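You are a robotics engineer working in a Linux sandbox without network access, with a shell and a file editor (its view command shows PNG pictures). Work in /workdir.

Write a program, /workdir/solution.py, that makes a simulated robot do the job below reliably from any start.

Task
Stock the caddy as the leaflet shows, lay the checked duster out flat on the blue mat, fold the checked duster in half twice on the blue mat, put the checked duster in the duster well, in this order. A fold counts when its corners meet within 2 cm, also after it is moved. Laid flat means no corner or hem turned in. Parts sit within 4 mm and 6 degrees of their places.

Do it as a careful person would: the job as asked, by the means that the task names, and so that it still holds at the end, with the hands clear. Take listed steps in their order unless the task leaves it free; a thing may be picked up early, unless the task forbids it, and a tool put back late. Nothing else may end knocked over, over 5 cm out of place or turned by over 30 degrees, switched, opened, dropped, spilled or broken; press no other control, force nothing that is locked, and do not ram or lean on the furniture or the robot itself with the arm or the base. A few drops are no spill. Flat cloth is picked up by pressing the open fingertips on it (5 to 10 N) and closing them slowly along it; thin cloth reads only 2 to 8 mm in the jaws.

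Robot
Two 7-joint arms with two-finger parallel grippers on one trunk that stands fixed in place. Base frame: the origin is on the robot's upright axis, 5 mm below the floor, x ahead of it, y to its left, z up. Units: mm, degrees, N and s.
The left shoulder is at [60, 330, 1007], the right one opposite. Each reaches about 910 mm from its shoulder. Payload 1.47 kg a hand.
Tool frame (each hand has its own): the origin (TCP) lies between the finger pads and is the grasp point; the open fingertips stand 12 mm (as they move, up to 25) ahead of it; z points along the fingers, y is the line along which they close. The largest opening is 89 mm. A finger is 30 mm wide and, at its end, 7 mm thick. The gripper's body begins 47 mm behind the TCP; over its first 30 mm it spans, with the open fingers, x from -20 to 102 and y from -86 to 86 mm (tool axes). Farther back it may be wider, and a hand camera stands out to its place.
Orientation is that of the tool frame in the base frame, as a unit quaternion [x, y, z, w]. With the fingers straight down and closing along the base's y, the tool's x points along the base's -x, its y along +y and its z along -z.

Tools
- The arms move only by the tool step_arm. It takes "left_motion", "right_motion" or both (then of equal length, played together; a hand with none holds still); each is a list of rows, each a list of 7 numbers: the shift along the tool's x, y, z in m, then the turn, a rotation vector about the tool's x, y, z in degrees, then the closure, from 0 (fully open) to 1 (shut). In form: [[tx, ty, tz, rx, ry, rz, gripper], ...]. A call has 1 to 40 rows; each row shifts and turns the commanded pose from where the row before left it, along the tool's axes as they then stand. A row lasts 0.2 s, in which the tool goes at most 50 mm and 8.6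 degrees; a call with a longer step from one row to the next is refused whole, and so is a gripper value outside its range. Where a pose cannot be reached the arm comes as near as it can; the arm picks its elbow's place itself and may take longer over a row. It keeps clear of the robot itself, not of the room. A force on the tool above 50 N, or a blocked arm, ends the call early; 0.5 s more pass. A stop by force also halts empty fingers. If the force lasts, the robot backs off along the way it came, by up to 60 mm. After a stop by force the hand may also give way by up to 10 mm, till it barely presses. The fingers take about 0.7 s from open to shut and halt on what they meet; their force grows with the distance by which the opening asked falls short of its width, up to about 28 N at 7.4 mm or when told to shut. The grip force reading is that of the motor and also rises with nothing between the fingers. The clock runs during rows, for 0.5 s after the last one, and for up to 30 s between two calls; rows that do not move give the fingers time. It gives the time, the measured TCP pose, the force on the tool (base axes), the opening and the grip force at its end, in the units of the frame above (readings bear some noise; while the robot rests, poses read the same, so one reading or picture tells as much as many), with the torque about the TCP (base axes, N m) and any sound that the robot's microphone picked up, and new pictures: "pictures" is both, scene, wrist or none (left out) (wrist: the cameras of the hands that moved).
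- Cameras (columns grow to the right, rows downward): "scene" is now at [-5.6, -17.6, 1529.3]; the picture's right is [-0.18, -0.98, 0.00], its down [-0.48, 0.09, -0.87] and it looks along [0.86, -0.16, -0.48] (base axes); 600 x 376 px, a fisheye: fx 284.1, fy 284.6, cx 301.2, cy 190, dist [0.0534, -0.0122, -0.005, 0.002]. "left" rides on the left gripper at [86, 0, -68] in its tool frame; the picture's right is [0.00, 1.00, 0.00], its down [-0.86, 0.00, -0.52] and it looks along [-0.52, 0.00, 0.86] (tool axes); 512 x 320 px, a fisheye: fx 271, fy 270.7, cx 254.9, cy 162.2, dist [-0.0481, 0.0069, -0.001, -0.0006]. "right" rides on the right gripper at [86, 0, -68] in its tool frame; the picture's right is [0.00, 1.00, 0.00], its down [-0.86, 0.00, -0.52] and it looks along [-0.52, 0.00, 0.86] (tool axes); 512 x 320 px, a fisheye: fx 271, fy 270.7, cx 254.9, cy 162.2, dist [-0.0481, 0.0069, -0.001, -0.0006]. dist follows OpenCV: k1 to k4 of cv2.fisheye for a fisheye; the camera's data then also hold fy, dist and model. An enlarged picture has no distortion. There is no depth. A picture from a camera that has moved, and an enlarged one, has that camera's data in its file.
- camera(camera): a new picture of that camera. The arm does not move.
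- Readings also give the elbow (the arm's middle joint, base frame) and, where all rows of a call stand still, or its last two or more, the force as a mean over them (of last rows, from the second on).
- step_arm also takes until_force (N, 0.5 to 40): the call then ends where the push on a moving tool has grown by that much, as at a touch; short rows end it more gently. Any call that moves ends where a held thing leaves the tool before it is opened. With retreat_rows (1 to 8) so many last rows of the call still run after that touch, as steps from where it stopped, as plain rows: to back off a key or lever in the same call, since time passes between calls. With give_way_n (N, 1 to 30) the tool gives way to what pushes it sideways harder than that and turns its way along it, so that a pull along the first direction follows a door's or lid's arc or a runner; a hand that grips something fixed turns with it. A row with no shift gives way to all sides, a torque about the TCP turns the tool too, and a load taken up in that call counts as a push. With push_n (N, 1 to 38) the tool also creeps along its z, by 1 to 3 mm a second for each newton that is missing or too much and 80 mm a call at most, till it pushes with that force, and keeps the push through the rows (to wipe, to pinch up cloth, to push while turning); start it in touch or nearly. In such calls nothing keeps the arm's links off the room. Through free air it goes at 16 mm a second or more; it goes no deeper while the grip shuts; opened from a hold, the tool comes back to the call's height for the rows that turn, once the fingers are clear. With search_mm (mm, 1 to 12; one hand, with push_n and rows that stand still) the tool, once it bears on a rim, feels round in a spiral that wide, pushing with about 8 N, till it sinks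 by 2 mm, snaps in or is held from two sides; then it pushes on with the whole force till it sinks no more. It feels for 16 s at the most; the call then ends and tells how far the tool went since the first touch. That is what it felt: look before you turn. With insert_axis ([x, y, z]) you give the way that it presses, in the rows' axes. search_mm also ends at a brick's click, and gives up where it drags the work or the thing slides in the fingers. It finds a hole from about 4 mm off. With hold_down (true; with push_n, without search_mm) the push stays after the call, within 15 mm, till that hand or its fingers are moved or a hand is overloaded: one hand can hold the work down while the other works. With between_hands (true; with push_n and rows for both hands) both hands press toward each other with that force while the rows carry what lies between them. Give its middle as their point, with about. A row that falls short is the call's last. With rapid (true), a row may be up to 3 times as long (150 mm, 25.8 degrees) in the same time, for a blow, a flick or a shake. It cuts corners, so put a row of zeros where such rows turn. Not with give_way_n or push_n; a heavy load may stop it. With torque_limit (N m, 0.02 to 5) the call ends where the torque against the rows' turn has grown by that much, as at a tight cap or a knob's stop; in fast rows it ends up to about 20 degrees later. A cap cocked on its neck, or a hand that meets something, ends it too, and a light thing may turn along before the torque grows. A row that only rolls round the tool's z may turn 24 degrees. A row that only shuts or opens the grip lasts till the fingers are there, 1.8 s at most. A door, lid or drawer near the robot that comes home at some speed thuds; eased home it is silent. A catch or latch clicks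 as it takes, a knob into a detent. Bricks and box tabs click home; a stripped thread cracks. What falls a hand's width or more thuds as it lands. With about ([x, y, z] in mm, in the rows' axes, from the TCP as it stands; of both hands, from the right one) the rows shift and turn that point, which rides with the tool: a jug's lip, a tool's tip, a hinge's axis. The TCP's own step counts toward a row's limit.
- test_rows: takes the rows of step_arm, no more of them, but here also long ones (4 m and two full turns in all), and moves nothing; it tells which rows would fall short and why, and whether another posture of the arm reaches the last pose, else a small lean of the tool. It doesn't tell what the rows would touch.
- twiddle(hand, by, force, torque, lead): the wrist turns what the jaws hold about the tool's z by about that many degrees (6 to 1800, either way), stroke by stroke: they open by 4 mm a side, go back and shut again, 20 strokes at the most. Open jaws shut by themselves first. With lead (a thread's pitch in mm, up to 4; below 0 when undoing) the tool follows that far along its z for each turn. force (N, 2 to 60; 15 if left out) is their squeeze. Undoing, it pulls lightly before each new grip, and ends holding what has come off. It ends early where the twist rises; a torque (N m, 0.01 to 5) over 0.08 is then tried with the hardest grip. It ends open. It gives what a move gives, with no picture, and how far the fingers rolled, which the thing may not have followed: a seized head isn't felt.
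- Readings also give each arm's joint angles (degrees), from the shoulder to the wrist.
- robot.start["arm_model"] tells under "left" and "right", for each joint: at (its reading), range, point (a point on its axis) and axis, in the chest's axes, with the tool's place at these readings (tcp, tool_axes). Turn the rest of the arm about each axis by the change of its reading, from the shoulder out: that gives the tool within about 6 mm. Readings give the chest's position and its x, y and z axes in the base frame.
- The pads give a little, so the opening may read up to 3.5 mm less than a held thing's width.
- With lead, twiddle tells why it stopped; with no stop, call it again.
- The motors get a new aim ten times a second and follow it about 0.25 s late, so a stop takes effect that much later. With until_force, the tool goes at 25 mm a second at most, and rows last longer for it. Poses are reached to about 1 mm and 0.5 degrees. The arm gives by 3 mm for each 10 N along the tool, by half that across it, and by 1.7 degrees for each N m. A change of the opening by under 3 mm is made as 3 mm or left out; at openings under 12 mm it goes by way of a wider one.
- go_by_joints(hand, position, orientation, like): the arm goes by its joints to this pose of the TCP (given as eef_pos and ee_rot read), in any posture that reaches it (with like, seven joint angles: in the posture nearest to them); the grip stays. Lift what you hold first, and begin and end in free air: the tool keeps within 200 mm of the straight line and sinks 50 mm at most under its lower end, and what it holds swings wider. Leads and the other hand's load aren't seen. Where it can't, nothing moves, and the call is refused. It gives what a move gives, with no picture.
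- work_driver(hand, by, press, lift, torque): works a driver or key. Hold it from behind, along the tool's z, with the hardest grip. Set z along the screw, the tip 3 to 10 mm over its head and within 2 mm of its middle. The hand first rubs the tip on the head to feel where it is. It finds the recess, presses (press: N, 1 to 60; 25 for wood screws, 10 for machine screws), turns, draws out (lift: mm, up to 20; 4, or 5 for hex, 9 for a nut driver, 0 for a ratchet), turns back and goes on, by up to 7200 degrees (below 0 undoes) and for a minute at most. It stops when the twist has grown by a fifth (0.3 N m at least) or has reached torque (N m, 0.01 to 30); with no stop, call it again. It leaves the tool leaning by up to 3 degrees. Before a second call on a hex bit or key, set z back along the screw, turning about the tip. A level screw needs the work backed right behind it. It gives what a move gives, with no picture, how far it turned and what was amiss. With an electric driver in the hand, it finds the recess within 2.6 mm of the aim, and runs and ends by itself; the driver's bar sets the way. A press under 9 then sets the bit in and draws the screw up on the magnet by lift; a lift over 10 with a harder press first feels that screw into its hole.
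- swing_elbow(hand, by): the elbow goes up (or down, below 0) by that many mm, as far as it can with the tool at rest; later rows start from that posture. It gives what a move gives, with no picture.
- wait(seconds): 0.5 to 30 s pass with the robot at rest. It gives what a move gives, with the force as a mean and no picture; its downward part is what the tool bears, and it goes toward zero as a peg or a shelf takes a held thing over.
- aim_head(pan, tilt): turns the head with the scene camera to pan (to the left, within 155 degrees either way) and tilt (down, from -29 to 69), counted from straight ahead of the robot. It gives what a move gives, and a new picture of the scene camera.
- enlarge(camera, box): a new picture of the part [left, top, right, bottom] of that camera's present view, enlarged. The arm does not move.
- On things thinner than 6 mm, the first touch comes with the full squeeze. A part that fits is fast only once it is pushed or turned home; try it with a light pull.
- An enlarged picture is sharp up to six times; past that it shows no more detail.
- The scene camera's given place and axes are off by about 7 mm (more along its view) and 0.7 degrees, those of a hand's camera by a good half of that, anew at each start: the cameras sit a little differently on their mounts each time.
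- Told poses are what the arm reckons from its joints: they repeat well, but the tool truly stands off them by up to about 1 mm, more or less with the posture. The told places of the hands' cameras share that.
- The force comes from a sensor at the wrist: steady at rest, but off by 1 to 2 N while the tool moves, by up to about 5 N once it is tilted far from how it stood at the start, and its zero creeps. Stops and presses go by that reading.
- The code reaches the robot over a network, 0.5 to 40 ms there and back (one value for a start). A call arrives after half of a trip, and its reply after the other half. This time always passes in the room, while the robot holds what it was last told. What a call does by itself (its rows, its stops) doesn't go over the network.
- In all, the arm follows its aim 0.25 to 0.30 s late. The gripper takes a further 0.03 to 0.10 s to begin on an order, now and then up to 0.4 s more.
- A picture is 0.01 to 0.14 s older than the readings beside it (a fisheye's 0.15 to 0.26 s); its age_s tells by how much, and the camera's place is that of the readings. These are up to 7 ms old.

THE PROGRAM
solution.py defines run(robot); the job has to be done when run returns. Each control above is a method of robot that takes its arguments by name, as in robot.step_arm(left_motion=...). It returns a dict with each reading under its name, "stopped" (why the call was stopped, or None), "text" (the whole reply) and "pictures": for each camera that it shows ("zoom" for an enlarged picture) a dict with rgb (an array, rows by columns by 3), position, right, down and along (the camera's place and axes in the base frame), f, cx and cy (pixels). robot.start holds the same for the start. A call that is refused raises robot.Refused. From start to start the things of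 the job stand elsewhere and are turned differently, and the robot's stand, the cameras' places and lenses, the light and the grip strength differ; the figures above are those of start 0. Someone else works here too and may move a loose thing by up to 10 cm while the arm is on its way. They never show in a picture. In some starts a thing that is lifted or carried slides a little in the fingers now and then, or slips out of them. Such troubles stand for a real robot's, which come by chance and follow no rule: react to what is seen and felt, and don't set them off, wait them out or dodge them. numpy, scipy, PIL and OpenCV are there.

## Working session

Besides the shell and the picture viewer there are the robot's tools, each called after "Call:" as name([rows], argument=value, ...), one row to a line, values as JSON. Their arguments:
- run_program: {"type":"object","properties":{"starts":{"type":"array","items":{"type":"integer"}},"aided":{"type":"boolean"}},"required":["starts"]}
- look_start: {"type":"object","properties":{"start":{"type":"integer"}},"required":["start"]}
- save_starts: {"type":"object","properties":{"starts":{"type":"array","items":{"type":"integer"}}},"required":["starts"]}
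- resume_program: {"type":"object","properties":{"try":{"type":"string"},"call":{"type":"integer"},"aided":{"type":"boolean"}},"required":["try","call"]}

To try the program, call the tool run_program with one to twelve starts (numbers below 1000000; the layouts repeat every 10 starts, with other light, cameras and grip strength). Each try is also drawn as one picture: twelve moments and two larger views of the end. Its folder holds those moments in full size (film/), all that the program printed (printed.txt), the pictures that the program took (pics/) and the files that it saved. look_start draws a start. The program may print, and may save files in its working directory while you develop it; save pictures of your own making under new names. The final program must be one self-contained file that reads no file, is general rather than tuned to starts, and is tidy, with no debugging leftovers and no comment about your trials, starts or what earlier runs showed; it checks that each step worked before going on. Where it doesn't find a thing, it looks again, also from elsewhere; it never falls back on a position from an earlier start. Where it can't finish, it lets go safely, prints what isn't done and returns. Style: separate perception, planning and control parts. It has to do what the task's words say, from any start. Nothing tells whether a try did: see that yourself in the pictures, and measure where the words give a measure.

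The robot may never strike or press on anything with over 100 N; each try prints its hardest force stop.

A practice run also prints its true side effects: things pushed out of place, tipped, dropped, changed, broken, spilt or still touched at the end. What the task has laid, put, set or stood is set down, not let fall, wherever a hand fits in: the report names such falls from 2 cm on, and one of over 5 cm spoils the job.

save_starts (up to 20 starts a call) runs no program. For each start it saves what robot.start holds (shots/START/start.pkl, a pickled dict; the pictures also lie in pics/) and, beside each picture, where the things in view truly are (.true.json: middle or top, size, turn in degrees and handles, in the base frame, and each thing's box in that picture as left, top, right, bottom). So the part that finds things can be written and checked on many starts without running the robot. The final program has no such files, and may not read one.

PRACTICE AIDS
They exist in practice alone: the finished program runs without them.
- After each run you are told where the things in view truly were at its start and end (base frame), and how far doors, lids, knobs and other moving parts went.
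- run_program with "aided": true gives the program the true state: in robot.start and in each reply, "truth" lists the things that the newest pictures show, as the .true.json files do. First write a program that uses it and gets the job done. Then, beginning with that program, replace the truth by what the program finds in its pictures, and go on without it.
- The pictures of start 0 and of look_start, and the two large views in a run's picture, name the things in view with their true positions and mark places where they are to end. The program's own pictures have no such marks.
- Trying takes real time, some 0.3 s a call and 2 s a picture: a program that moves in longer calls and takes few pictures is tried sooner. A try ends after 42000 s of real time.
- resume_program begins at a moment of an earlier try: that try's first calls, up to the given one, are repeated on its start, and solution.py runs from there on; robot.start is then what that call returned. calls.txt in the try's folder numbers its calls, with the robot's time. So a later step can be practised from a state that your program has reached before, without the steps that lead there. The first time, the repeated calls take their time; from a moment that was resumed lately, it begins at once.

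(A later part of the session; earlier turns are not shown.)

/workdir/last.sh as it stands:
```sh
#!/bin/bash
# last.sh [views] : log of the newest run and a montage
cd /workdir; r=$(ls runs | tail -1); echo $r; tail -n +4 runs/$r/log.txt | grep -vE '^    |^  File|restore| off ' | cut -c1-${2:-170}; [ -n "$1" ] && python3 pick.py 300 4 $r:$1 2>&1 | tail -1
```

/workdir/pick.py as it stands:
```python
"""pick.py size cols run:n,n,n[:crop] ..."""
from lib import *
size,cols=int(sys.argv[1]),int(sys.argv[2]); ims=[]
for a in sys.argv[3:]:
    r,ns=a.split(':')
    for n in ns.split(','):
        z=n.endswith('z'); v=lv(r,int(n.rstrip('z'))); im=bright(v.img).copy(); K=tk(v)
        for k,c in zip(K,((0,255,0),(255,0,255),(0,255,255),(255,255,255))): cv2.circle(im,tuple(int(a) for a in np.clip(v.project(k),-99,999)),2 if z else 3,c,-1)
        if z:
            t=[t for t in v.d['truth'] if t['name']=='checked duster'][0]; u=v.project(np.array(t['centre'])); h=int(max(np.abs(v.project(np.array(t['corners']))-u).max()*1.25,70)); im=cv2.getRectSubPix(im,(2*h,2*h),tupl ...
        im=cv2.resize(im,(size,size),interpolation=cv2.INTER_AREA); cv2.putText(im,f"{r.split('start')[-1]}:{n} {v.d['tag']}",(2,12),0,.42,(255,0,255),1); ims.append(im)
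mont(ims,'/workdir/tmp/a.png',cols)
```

Call:
resume_program(try="040_start54", call=200, aided=true)

```text
start 54: the program ran to its end; ended at 699 s after 139 calls; force stops 0; side effects: none; picture: runs/074_start54/film.png
truly, at the start (base frame, mm): chalk carton middle [520.0, 564.0, 801.0], turned 79.0 degrees; chalk carton middle [561.0, 451.0, 801.0], turned -90.0 degrees; chalk carton middle [553.0, 174.0, 801.0], turned 165.0 degrees; chalk carton middle [562.0, 275.0, 801.0], turned -90.0 degrees; board rubber middle [626.0, 75.0, 776.0], turned 177.0 degrees; chalk holder middle [716.0, 105.0, 810.0], turned -90.0 degrees; checked duster middle [763.0, -196.0, 764.0], its own corners [[747.0, -144.0, 748.0], [671.0, -176.0, 763.0], [808.0, -312.0, 748.0], [799.0, -149.0, 753.0]], 29% lying open; blue mat top [705.0, -169.0, 747.0], turned -90.0 degrees; duster well top [735.0, 260.0, 763.0], turned -90.0 degrees; caddy kit board middle [687.0, 331.0, 765.0], turned -90.0 degrees; blackboard caddy middle [735.0, 331.0, 776.0], turned -90.0 degrees
truly, at the end (base frame, mm): chalk carton middle [758.0, 475.0, 806.0], turned 90.0 degrees; chalk carton middle [653.0, 475.0, 806.0], turned -90.0 degrees; chalk carton middle [810.0, 475.0, 806.0], turned -90.0 degrees; chalk carton middle [705.0, 475.0, 806.0], turned -90.0 degrees; board rubber middle [780.0, 398.0, 781.0], turned -90.0 degrees; chalk holder middle [666.0, 397.0, 817.0], turned -77.0 degrees; checked duster middle [687.0, -63.0, 752.0], its own corners [[741.0, -136.0, 748.0], [761.0, -128.0, 754.0], [771.0, -109.0, 748.0], [762.0, -122.0, 749.0]], 27% lying open; blue mat top [705.0, -169.0, 747.0], turned -90.0 degrees; duster well top [735.0, 261.0, 763.0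], turned -90.0 degrees; caddy kit board middle [687.0, 331.0, 765.0], turned -90.0 degrees; blackboard caddy middle [735.0, 332.0, 776.0], turned -90.0 degrees; blackboard set leaflet middle [1027.0, -139.0, 880.0], turned -80.0 degrees
```

```bash
cd /workdir && ./last.sh
```

```text
074_start54
c7 t439 foot 190.00 115 215.00
c9 t440 LOOK 3 share 1.05 [294 292 298 289] rag 5 | [[-180,178,3],[-154,-92,3],[121,-83,6],[109,203,-1]] open 0.97 top 6
c17 t453 peek 7 [[[-164.  -90.] 13] [[122. -76.] 9] [[108. 203.] 5] [[-177.  176.] 12]]
c23 t468 smooth 7 [[right [-160.5  -85.7] [-40.  -2.  -3.] 0 49.50]] [[0.8 0.4 3.9]]
c32 t484    patted 9 [[-180,178,3],[-158,-101,3],[121,-82,6],[109,203,-1]] open 0.97 top 6
c38 t496    patted 10 [[-180,178,3],[-158,-101,3],[123,-84,1],[109,203,-1]] open 0.97 top 6
c44 t508    patted 11 [[-180,178,3],[-158,-101,3],[123,-84,1],[110,203,-1]] open 0.97 top 6
c50 t519    patted 12 [[-180,178,-2],[-158,-101,3],[123,-84,1],[110,203,-1]] open 0.97 top 6
c52 t523 LOOK 13 share 1.05 [292 292 300 290] rag 7 | [[-180,178,-2],[-158,-101,3],[123,-84,1],[110,203,-1]] open 0.97 top 6
c60 t536 peek 17 [[[-153.  -98.] 14] [[123. -77.] 8] [[109. 203.] 5] [[-180.  178.] 6]]
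c60 t536 misfit 2.90 3.18
c60 t536 FLAT
c67 t555 gather 17 [[left [-34.5 186.5] [-86.   0.   0.] 44 2.30] [right [-14.4 -83.1] [-86.   0.   0.] 44 2.60]] [[-1.4 -0.6  8.3] [-1.  -0.8  8.8]]
c68 t555    pinched 18 [[-157,187,-2],[-138,-98,3],[111,-84,3],[91,205,-1]] open 0.86 top 19
c71 t566    down 19 [[-178,31,0],[107,38,5],[109,48,-2],[-181,41,-2]] open 0.45 top 28
c77 t576 LOOK 20 share 0.51 [301 142 289 138] rag 6 | [[-178,31,0],[107,38,5],[109,48,-2],[-181,41,-2]] open 0.48 top 12
c77 t576 RESULT F1 12.00
c84 t594 gather 20 [[left [-35.5 160.5] [ 91.   0. -28.] 44 3.60] [right [-34.2  48.6] [-89.   0.   0.] 44 2.60]] [[ 0.  -1.8  9.8] [-1.2  0.1 10. ]]
c85 t594    first 21 [[-156,28,0],[89,47,5],[93,53,-2],[-160,36,-2]] open 0.43 top 19
c93 t612 gather 21 [[left [-35.5 160.5] [ 91.   0. -28.] 44 4.30] [right [-34.2  48.6] [-89.   0.   0.] 44 4.00]] [[-0.4 -0.4  8.8] [ 1.4 -0.1  9.1]]
c94 t612    pinched 22 [[-137,24,0],[80,44,5],[87,52,-2],[-143,31,-2]] open 0.39 top 33
c96 t620    down 23 [[35,31,-2],[54,44,7],[66,58,-1],[56,45,-1]] open 0.24 top 40
c101 t628 LOOK 24 share 0.27 [146 151 145 154] rag 7 | [[35,31,-2],[53,44,8],[66,58,-1],[56,45,-1]] open 0.27 top 23
c101 t628 RESULT F2 40.00
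c139 t699 RESULT PROBED 40.00
```

```bash
cd /workdir && wc -l src/* && cat build.sh mk.sh last.sh sm.sh lg.sh
```

```text
    84 src/dev.py
    85 src/explib.py
   195 src/p1_base.py
   194 src/p2_models.py
   262 src/p3_see.py
   261 src/p4_parts.py
   181 src/p5_cloth.py
   143 src/p6_plan.py
   200 src/p75_clothplan.py
   142 src/p7_partplan.py
   180 src/p8_control.py
    77 src/p90_site.py
   196 src/p92_stock.py
   350 src/p94_duster.py
  2550 total
#!/bin/bash
# build.sh exp/NAME.py -> dev build with that run(); build.sh final -> stripped build
cd /workdir
if [ "$1" = final ]; then cat src/p[0-9]*.py | grep -v '# DEV' > solution.py
else cat src/p[0-9]*.py src/dev.py "$@" > solution.py; fi
python3 -m py_compile solution.py && wc -l solution.py
#!/bin/bash
# mk.sh LIB 'python line(s)': resume build
cd /workdir; cat > exp/g4.py <<F
def main(robot):
    site = resume_site(robot); site.parts = {p: p.seat(site.caddy) for p in PARTS}; D = Duster(site); A = D.arms; M = D.mat
    $2
run = guarded(main)
F
./build.sh tmp/site.py $1 exp/g4.py >/dev/null
#!/bin/bash
# last.sh [views] : log of the newest run and a montage
cd /workdir; r=$(ls runs | tail -1); echo $r; tail -n +4 runs/$r/log.txt | grep -vE '^    |^  File|restore| off ' | cut -c1-${2:-170}; [ -n "$1" ] && python3 pick.py 300 4 $r:$1 2>&1 | tail -1
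#!/bin/bash
for d in /workdir/runs/$1*; do echo "== ${d##*/} rounds $(grep -c ' width ' $d/log.txt) smooth $(grep -c ' smooth ' $d/log.txt)"; grep -E 'STOCKED|TROUBLE|FLAT|RESULT|Error|Trouble:|STOPPED' $d/log.txt | sed 's/<run_path>.Trouble: //' | cut -c1-${2:-130}; done
#!/bin/bash
for d in /workdir/runs/$1*; do echo "== ${d##*/}"; grep -v ' off .*\[\]$' $d/log.txt | grep -v '^    ' | grep -Ev "${2:-zzzz}" | cut -c1-${3:-230}; done
```

```bash
cd /workdir && cat src/p94_duster.py
```

```text
# ======================================================================================
# The job: the duster
# ======================================================================================

TIP_DEPTH, DEEP_DEPTH, SHARP_CORNER = 19, 28, 19


class ClothHandler:
    """Looks at the duster, pinches it and lets it go."""

    def __init__(self, site):
        self.site, self.arms, self.mat = site, site.arms, site.mat
        self.ahead, self.left = site.mat.R[:, 0], site.mat.R[:, 1]
        sheet = self.look()
        self.warmth, foot = sheet.warmth, leaflet_foot(sheet.view, self.mat)
        self.relief = site.relief([box.placed(self.mat) for box in leaflet_boxes(foot)])
        # Where its far left corner is to lie (in the mat's frame): as nearly between the arms as the mat allows.
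        self.far_hem = min(115, foot - 40)
        self.left_hem = float(np.clip(100 - self.mat.p[1], 100, 215))
        log("foot", foot, self.far_hem, self.left_hem)  # DEV

    def outline_in(self, view):
        return Silhouette(view, self.mat * Pose([-6, -4, 0]), MAT_SIZE / 2 + [7, 10])

    def look(self, hands=HANDS):
        """The duster on the mat, seen from the head with these hands out of the way."""
        self.arms.park({hand: CLEAR_OF_MAT[hand] for hand in hands})
        DEV["tag"] = "s"  # DEV
        sheet = self.outline_in(self.site.cameras.look("scene", self.mat.p, 300))
        log_cloth(self, sheet)  # DEV
        return sheet

    def refind(self, hand, tip, reach=35):
        found = self.outline_in(self.site.cameras.look(hand, tip.p, 65 + reach)).refind(tip, reach)
        if found is None:
            raise Trouble("the duster has been moved")
        return found

    def approach(self, paths):
        """Moves these hands, while a hand that has nothing to do goes out of their way."""
        idle = {hand: CLEAR_OF_MAT[hand] for hand in HANDS if self.arms.closure[hand] < 1
                and norm(self.arms.pose(hand).p - CLEAR_OF_MAT[hand].p) > 10}
        self.arms.travel({**idle, **paths}, settle=3)

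    def peek(self, tip):
        """Finds a tip with the nearer hand's camera from straight above, where its height does not matter."""
        hand = min(HANDS, key=lambda side: abs(norm(tip.p - SHOULDERS[side]) - 650))
        self.arms.closure[hand] = 0.0
        self.approach({hand: peek_pose(hand, tip.p)})
        DEV["tag"] = "peek"  # DEV
        return self.refind(hand, tip)

    def hover(self, pinches):
        for hand, pinch in pinches.items():
            self.arms.closure[hand] = closure_for(pinch.opening)
        self.approach({hand: pinch.pose.shifted(160 * UP) for hand, pinch in pinches.items()})
        self.arms.move({hand: pinch.pose.shifted(PINCH_HOVER * UP) for hand, pinch in pinches.items()}, settle=3)

    def stroke(self, pinches, force, opening):
        """Sets the fingertips down and moves them along the cloth to this opening, all hands at once."""
        arms = self.arms
        for hand, pinch in pinches.items():
            arms.closure[hand] = closure_for(pinch.opening)
        arms.move({hand: [pinch.pose.shifted(rise * UP - pinch.shift) for rise in (35, 9)]
                   for hand, pinch in pinches.items()}, speed=90)
        for hand in pinches:
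            arms.touch(hand, arms.pose(hand).shifted(-25 * UP), 3, speed=12)
        arms.press_and_grip({hand: pinch.shift for hand, pinch in pinches.items()}, force, opening)
        forces = [arms.force(hand) for hand in pinches]  # DEV
        arms.lift(pinches, 14, 60)
        log("gather" if opening == 0 else "smooth", DEV["n"], [(h, self.mat.local(p.point)[:2], tool_coordinates(h, p.pose)[3:].round(), p.opening, arms.opening(h)) for h, p in pinches.items()], forces)  # DEV

    def gather(self, pinches):
        self.stroke(pinches, 7, 0)

    def take(self, pinches, reach=35):
        """Pinches tips one after the other, each where the hand's camera finds it."""
        self.hover(pinches)
        for hand, pinch in pinches.items():
            for deeper in (0, 4, 9, 16):
                DEV["tag"] = "hover"  # DEV
                aimed = pinch.aimed_at(self.refind(hand, pinch.tip, reach), deeper)
                self.gather({hand: aimed})
                if self.arms.opening(hand) > DOUBLED_CLOTH:
                    break
                self.arms.move({hand: aimed.pose.shifted(6 * UP)}, speed=60)
                self.arms.grip({hand: aimed.opening})
                self.arms.move({hand: pinch.pose.shifted(PINCH_HOVER * UP)}, speed=120, settle=3)
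            else:
                raise Trouble("the duster could not be pinched")

    def lay_down(self, paths, speed):
        """Follows the paths, lets go at their ends and rises."""
        self.arms.move(paths, speed=speed, loaded=True)
        log_truth(self, "down")  # DEV
        self.arms.grip({hand: RELEASE_OPENING for hand in paths})
        self.arms.move({hand: self.arms.pose(hand) * Pose(-32 * UP) for hand in paths}, speed=50, settle=0)
        self.arms.lift(paths, 150, 200)

    def carry(self, pinches, paths, least_opening, force=5, twice=False):
        """Pinches the cloth and lays it down along the paths. Gathering it twice makes a deeper fold in the jaws."""
        arms = self.arms
        self.hover(pinches)
        self.stroke(pinches, force, 0)
        if twice:
            record(self, "first", pinches)  # DEV
            arms.move({hand: pinch.pose.shifted(4 * UP) for hand, pinch in pinches.items()}, speed=50)
            arms.grip(dict.fromkeys(pinches, RELEASE_OPENING))
            arms.lift(pinches, 10, 50)
            self.stroke(pinches, force, 0)
        record(self, "pinched", pinches)  # DEV
        if min(map(arms.opening, pinches)) < least_opening:
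            raise Trouble("the fingers did not catch the duster")
        self.lay_down(paths, 90)

    def let_go(self):
        """Lowers whatever the hands still hold onto the mat, opens them and raises them."""
        arms, paths = self.arms, {}
        arms.aims.clear()
        for hand in HANDS:
            if arms.closure[hand] == 1 and arms.opening(hand) > 0.5:
                pose = arms.pose(hand)
                place = self.mat(np.clip(self.mat.local(pose.p), [-120, -200, 0], [self.far_hem, 200, 35]))
                paths[hand] = [within_reach(hand, Pose(p, pose.R)) for p in (at_height(place, pose.p[2]), place)]
        if paths:
            arms.play(arms.rows_along(paths, 80))
        arms.grip({hand: 30 for hand in HANDS})
        arms.lift([hand for hand in HANDS if arms.pose(hand).p[2] < self.mat.p[2] + 200], 170, 120)


class Spreader(ClothHandler):
    """Turns the heap into a flat square."""

    def spread(self, loose_side=180):
        """Lays the duster out until it lies flat and true; gives its corners. A heap is first taken at loose_side."""
        for attempt in range(12):
            corners = None
            try:
                sheet = self.fetch()
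                if sheet.lies_open():
                    sheet, corners = self.smooth_corners(sheet)
                    if corners and self.suits_folding(sheet, corners, attempt):
                        return sheet, corners
                pinches, yaws = self.take_hem(sheet, corners) or self.draw_out(sheet, loose_side)
                self.lay_out(pinches, yaws, self.stretch(pinches, yaws))
            except Trouble:
                log("TROUBLE", traceback.format_exc().splitlines()[-1])  # DEV
                self.let_go()
            loose_side = 180 + 70 * np.sin(2 * attempt + 1)
        raise Trouble("the duster does not lie flat")

    def fetch(self):
        """Gives the duster on the mat, after bringing it back there if it lies in the well or on the way to it."""
        for _ in range(3):
            sheet = self.look()
            if sheet.share > 0.12 and self.mat.local(sheet.middle)[1] < 190:
                return sheet
            self.arms.park(PARKED)
            frame = self.site.caddy * Pose([-30, -110, 5])
            sheet = Silhouette(self.site.cameras.look("scene", frame.p, 300), frame, (190, 220), 0.72 * self.warmth)
            self.carry(*plan_fetching(sheet.inner_points(), self.relief), 0.5)
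        raise Trouble("the duster does not come back onto the mat")

    def smooth_corners(self, sheet):
        """Measures the corners closely and smooths blunt ones; gives the sheet and, if all of them show, the corners."""
        for tolerances in ((8, -np.inf, -np.inf, 8), (14,) * 4, (np.inf,) * 4):
            try:
                corners = [self.peek(corner) for corner in sheet.corners]
            except Trouble:
                return sheet, None
            log("peek", DEV["n"], [(self.mat.local(t.p)[:2].round(), round(t.bluntness)) for t in corners]); DEV["quad"] = sheet; record(self, "PEEK", corners)  # DEV
            blunt = [corner for corner, tolerance in zip(corners, tolerances) if corner.bluntness > tolerance]
            if not blunt:
                return sheet, corners
            for corner in blunt:
                how = DEV["how"] = DEV["rng"].choice(["pat", "both"]); DEV["at"] = corner.p; record(self, "before", None)  # DEV
                if how == "both": self.smooth(corner); corner = self.peek(corner); record(self, "smoothed", None)  # DEV
                self.pat(corner)
                log_truth(self, "patted"); record(self, "patted", None)  # DEV
            sheet = self.look()

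    def smooth(self, corner):
        """Strokes a corner outward with opening fingers, if a hand can get there."""
        start = corner.p + 30 * corner.inward
        options = [option for hand in HANDS for option in smoothing_options(hand, start, -corner.inward, self.relief)]
        if options:
            strokes = choose([options])
            self.hover(strokes)
            self.stroke(strokes, 5, SMOOTHING_SPAN)
            self.arms.lift(strokes, 150, 200)

    def pat(self, corner):
        """Pushes a tip that stands up outward and presses it down, if a hand can get there."""
        options = [option for hand in HANDS for option in patting_options(hand, corner, self.relief)]
        if options:
            (hand, pat), = choose([options]).items()
            self.hover({hand: pat})
            path = [pat.pose.shifted(rise * UP - back * pat.shift) for rise, back in ((35, 1), (9, 1), (8, 0))]
            self.arms.move({hand: path}, speed=60)
            self.arms.press(hand, 6)
            self.arms.lift([hand], 150, 200)

    def suits_folding(self, sheet, corners, leniency):
        places = self.mat.local([corner.p for corner in sheet.corners])
        log("misfit", fold_misfit(places), fold_misfit(np.array([c.p for c in corners])))  # DEV
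        return (max(corner.bluntness for corner in corners) <= SHARP_CORNER and fold_misfit(places) < 10 + leniency
                and np.all(np.abs(places[:, :2]) < MAT_SIZE / 2 + 3) and abs(heading(places[2] - places[3])) < 15)

    def draw_out(self, sheet, side):
        """Lifts the heap by its tip on this side and trails it across the mat; the left hand takes the trailing end."""
        pinches = choose([tip_options("right", sheet.extreme(toward(side)), DEEP_DEPTH, self.relief)])
        stations = [(pinches["right"].point + 180 * UP, pinches["right"].yaw),
                    *((self.mat([-60, y, z]), -30) for y, z in ((190, 390), (165, 340), (20, 150), (-60, 85)))]
        path = plan_route(pinches, {"right": stations}, self.relief)["right"]
        self.take(pinches, reach=60)
        self.arms.move({"right": path[:2]}, speed=180, settle=4)
        self.arms.move({"right": path[2:]}, speed=140)
        tail = self.look(["left"]).extreme(self.left)
        left = choose([tip_options("left", tail, DEEP_DEPTH, self.relief), [Option("right", path[-1], 0)]],
                      rises=(0, PINCH_HOVER, 160))["left"]
        self.take({"left": left}, reach=60)
        return {"left": left, **pinches}, {"left": -45, "right": 45}

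    def take_hem(self, sheet, corners):
        """Pinches the two tips that most likely are the ends of a hem, if there are any within reach.

        Gives the pinches and how each is to be turned. Once all corners show, the blunter ones are left to trail.
        """
        if sheet.share < 0.42:
            return None
        if corners:
            pairs = [(-(a.bluntness + b.bluntness) / 30, (a, b)) for a, b in zip(corners, corners[1:] + corners[:1])]
        else:
            pairs = [(sheet.hem_likeness(a, b), (a, b)) for a, b in itertools.combinations(sheet.tips(), 2)
                     if norm(a.p - b.p) > 130]
        plans = []
        for merit, pair in sorted(pairs, key=lambda scored: -scored[0])[:5]:
            for tips in (dict(zip(HANDS, pair)), dict(zip(HANDS, pair[::-1]))):
                line = unit(tips["left"].p - tips["right"].p)
                face = np.sign(np.cross(line, sheet.middle - tips["right"].p)[2])
                goals = {hand: Tip(self.mat([self.far_hem, y, 0]), face * unit(-self.ahead + side * self.left))
                         for hand, y, side in (("left", self.left_hem, -1), ("right", self.left_hem - DUSTER_SIZE, 1))}
                if line @ self.left > -0.3:
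                    with contextlib.suppress(Trouble):
                        pinches = choose([tip_options(hand, tip, TIP_DEPTH if tip.trueness > 0.55 else DEEP_DEPTH,
                                                      self.relief, goals[hand]) for hand, tip in tips.items()],
                                         rises=(0, -PINCH_HOVER))
                        cost = sum(pinch.cost for pinch in pinches.values()) / 500 - 0.1 * line @ self.left
                        plans.append((merit - cost, pinches, goals))
                        log("   pair", [(self.mat.local(t.p)[:2].round(), t.trueness) for t in tips.values()], merit, cost)  # DEV
        if not plans:
            return None
        _, pinches, goals = max(plans, key=lambda plan: plan[0])
        self.take(pinches, reach=50)
        return pinches, {hand: pinches[hand].yaw_for(goal.inward, goal.p) for hand, goal in goals.items()}

    def stretch(self, pinches, yaws):
        """Lifts the cloth and draws the hands apart until it is taut; gives the width between them."""
        held = {hand: self.arms.pose(hand)(pinch.pose.local(pinch.point)) for hand, pinch in pinches.items()}
        slack = np.clip(norm(held["left"] - held["right"]), 130, 215)
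        stations = {}
        for hand, y in (("left", 185), ("right", 185 - slack)):
            low, high = at_height(held[hand], self.mat.p[2] + 110), self.mat([-80, y, 310])
            yaw = tool_coordinates(hand, self.arms.pose(hand))[3]
            stations[hand] = [(low + share * (high - low), yaw + share * (yaws[hand] - yaw)) for share in (0.1, 0.5, 1)]
        paths = plan_route(pinches, stations, self.relief)
        self.arms.move(paths, speed=160, loaded=True)
        self.arms.touch("right", paths["right"][-1].shifted((slack - 420) * self.left), 2.5)
        width = norm(self.arms.pose("left")([0, 0, 25]) - self.arms.pose("right")([0, 0, 25]))
        log("width", width, self.arms.force("right"), [self.arms.opening(h) for h in HANDS])  # DEV
        if min(map(self.arms.opening, HANDS)) < 1:
            raise Trouble("the duster slipped out of the fingers")
        return width

    def lay_out(self, pinches, yaws, width):
        """Lets the cloth hang in front of the table and draws it over the edge onto the mat."""
        inset = norm(pinches["left"].point - pinches["left"].tip.p) / np.sqrt(2)
        end = self.far_hem - inset - np.interp(width, (285, 335), (0, 45))
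        left = min(max(self.left_hem - inset, width - 205), 195)
        stations = {hand: [(self.mat([x, left + offset, z]), yaws[hand])
                           for x, z in ((-250, 295), (-250, 200), (-150, 90), (end - 40, 22), (end, 4))]
                    for hand, offset in (("left", 0), ("right", 4 - width))}
        self.lay_down(plan_route(pinches, stations, self.relief), 140)


class Duster(Spreader):
    """Folds the flat duster by lifting it along the line of each fold, and stows it."""

    def fold_once(self, corners):
        """Leaves a strip that runs away from the robot, with its open side to the right."""
        right, left = (corners[0].p + corners[1].p) / 2, (corners[2].p + corners[3].p) / 2
        line = unit(left - right)
        pinches = ridge_pinches({"left": left - 4 * line + self.ahead, "right": right + 4 * line + self.ahead}, self.relief, 90)
        goal = self.mat * Pose([-38, np.clip(28 - self.mat.p[1], 48, 160), 0], turn_z(90))
        self.carry(pinches, plan_fold(pinches, goal, FIRST_SLOPE, 36, self.relief), DOUBLED_CLOTH, 9)
        strip = self.look()
        record(self, "F1", strip)  # DEV
        if not (0.46 < strip.share < 0.6 and strip.raggedness() < 18):
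            raise Trouble("the first fold went wrong")
        return strip

    def fold_again(self, strip):
        """Leaves a square with the duster's corners at the far right."""
        corners = [corner.p for corner in strip.corners]
        line = unit(np.cross(UP, corners[1] + corners[2] - corners[0] - corners[3]))
        ends = {"left": (corners[2] + corners[3]) / 2 - 10 * line, "right": (corners[0] + corners[1]) / 2 + 18 * line}
        pinches = ridge_pinches(ends, self.relief, 0, upright="right")
        goal = self.mat * Pose([min(self.far_hem, 110) - 170, self.mat.local(sum(ends.values()) / 2)[1], 0], turn_z(180))
        self.carry(pinches, plan_fold(pinches, goal, SECOND_SLOPE, 54, self.relief), DOUBLED_CLOTH, 9, twice=True)
        square = self.look()
        record(self, "F2", square)  # DEV
        if not (0.22 < square.share < 0.32 and square.raggedness() < 18):
            raise Trouble("the second fold went wrong")
        return square

    def view_from_above(self, hand, point):
        self.arms.closure[hand] = 0.0
        self.approach({hand: peek_pose(hand, point)})
        DEV["tag"] = "top"  # DEV
        return self.site.cameras.look(hand, point, 150)

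    def height_at(self, hand, corner, depths):
        """How high the fingertips come to stand on the layers so far within a corner."""
        pose = probing_pose(hand, corner, depths)
        self.arms.move({hand: [self.arms.pose(hand).shifted(18 * UP), pose.shifted(24 * UP), pose.shifted(12 * UP)]}, speed=90, settle=1)
        return self.arms.press(hand, 5) - pose.p[2]

    def corners_meet(self, hand, corner):
        self.arms.closure[hand] = 1.0
        self.approach({hand: probing_pose(hand, corner, (0, 0)).shifted(60 * UP)})
        DEV["probes"] = [(d, self.height_at(hand, corner, d), self.arms.force(hand)[2]) for d in ((45, 45), (28, 28), (22, 22), (16, 16), (10, 10), (10, 22), (22, 10), (16, 28), (28, 16), (10, 34), (34, 10), (22, 34), (34, 22), (4, 28), (28, 4), (-12, -12))]  # DEV
        self.arms.lift([hand], 150, 200)
        self.arms.closure[hand] = 0.0

    def stow(self, square):
        square = self.outline_in(self.view_from_above("right", square.middle))
        record(self, "TOP", square)  # DEV
        self.corners_meet("right", square.corners[1])
        square = self.outline_in(self.view_from_above("right", square.middle))
        record(self, "PROBED", square)  # DEV
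        if DEV["rng"].random() > 0.5: return  # DEV
        first, second = square.corners[3].p, square.corners[0].p
        self.carry(*plan_stowing((first + second) / 2, unit(np.cross(UP, second - first)), self.site.caddy, self.relief), DOUBLED_CLOTH)
        square = Silhouette(self.view_from_above("left", self.site.caddy.p), self.site.caddy, (WELL_SIZE / 2,) * 2)
        record(self, "WELL", square)  # DEV
        self.corners_meet("left", square.corners[0])
        square = Silhouette(self.view_from_above("left", self.site.caddy.p), self.site.caddy, (WELL_SIZE / 2,) * 2)
        record(self, "WPROBED", square)  # DEV
```

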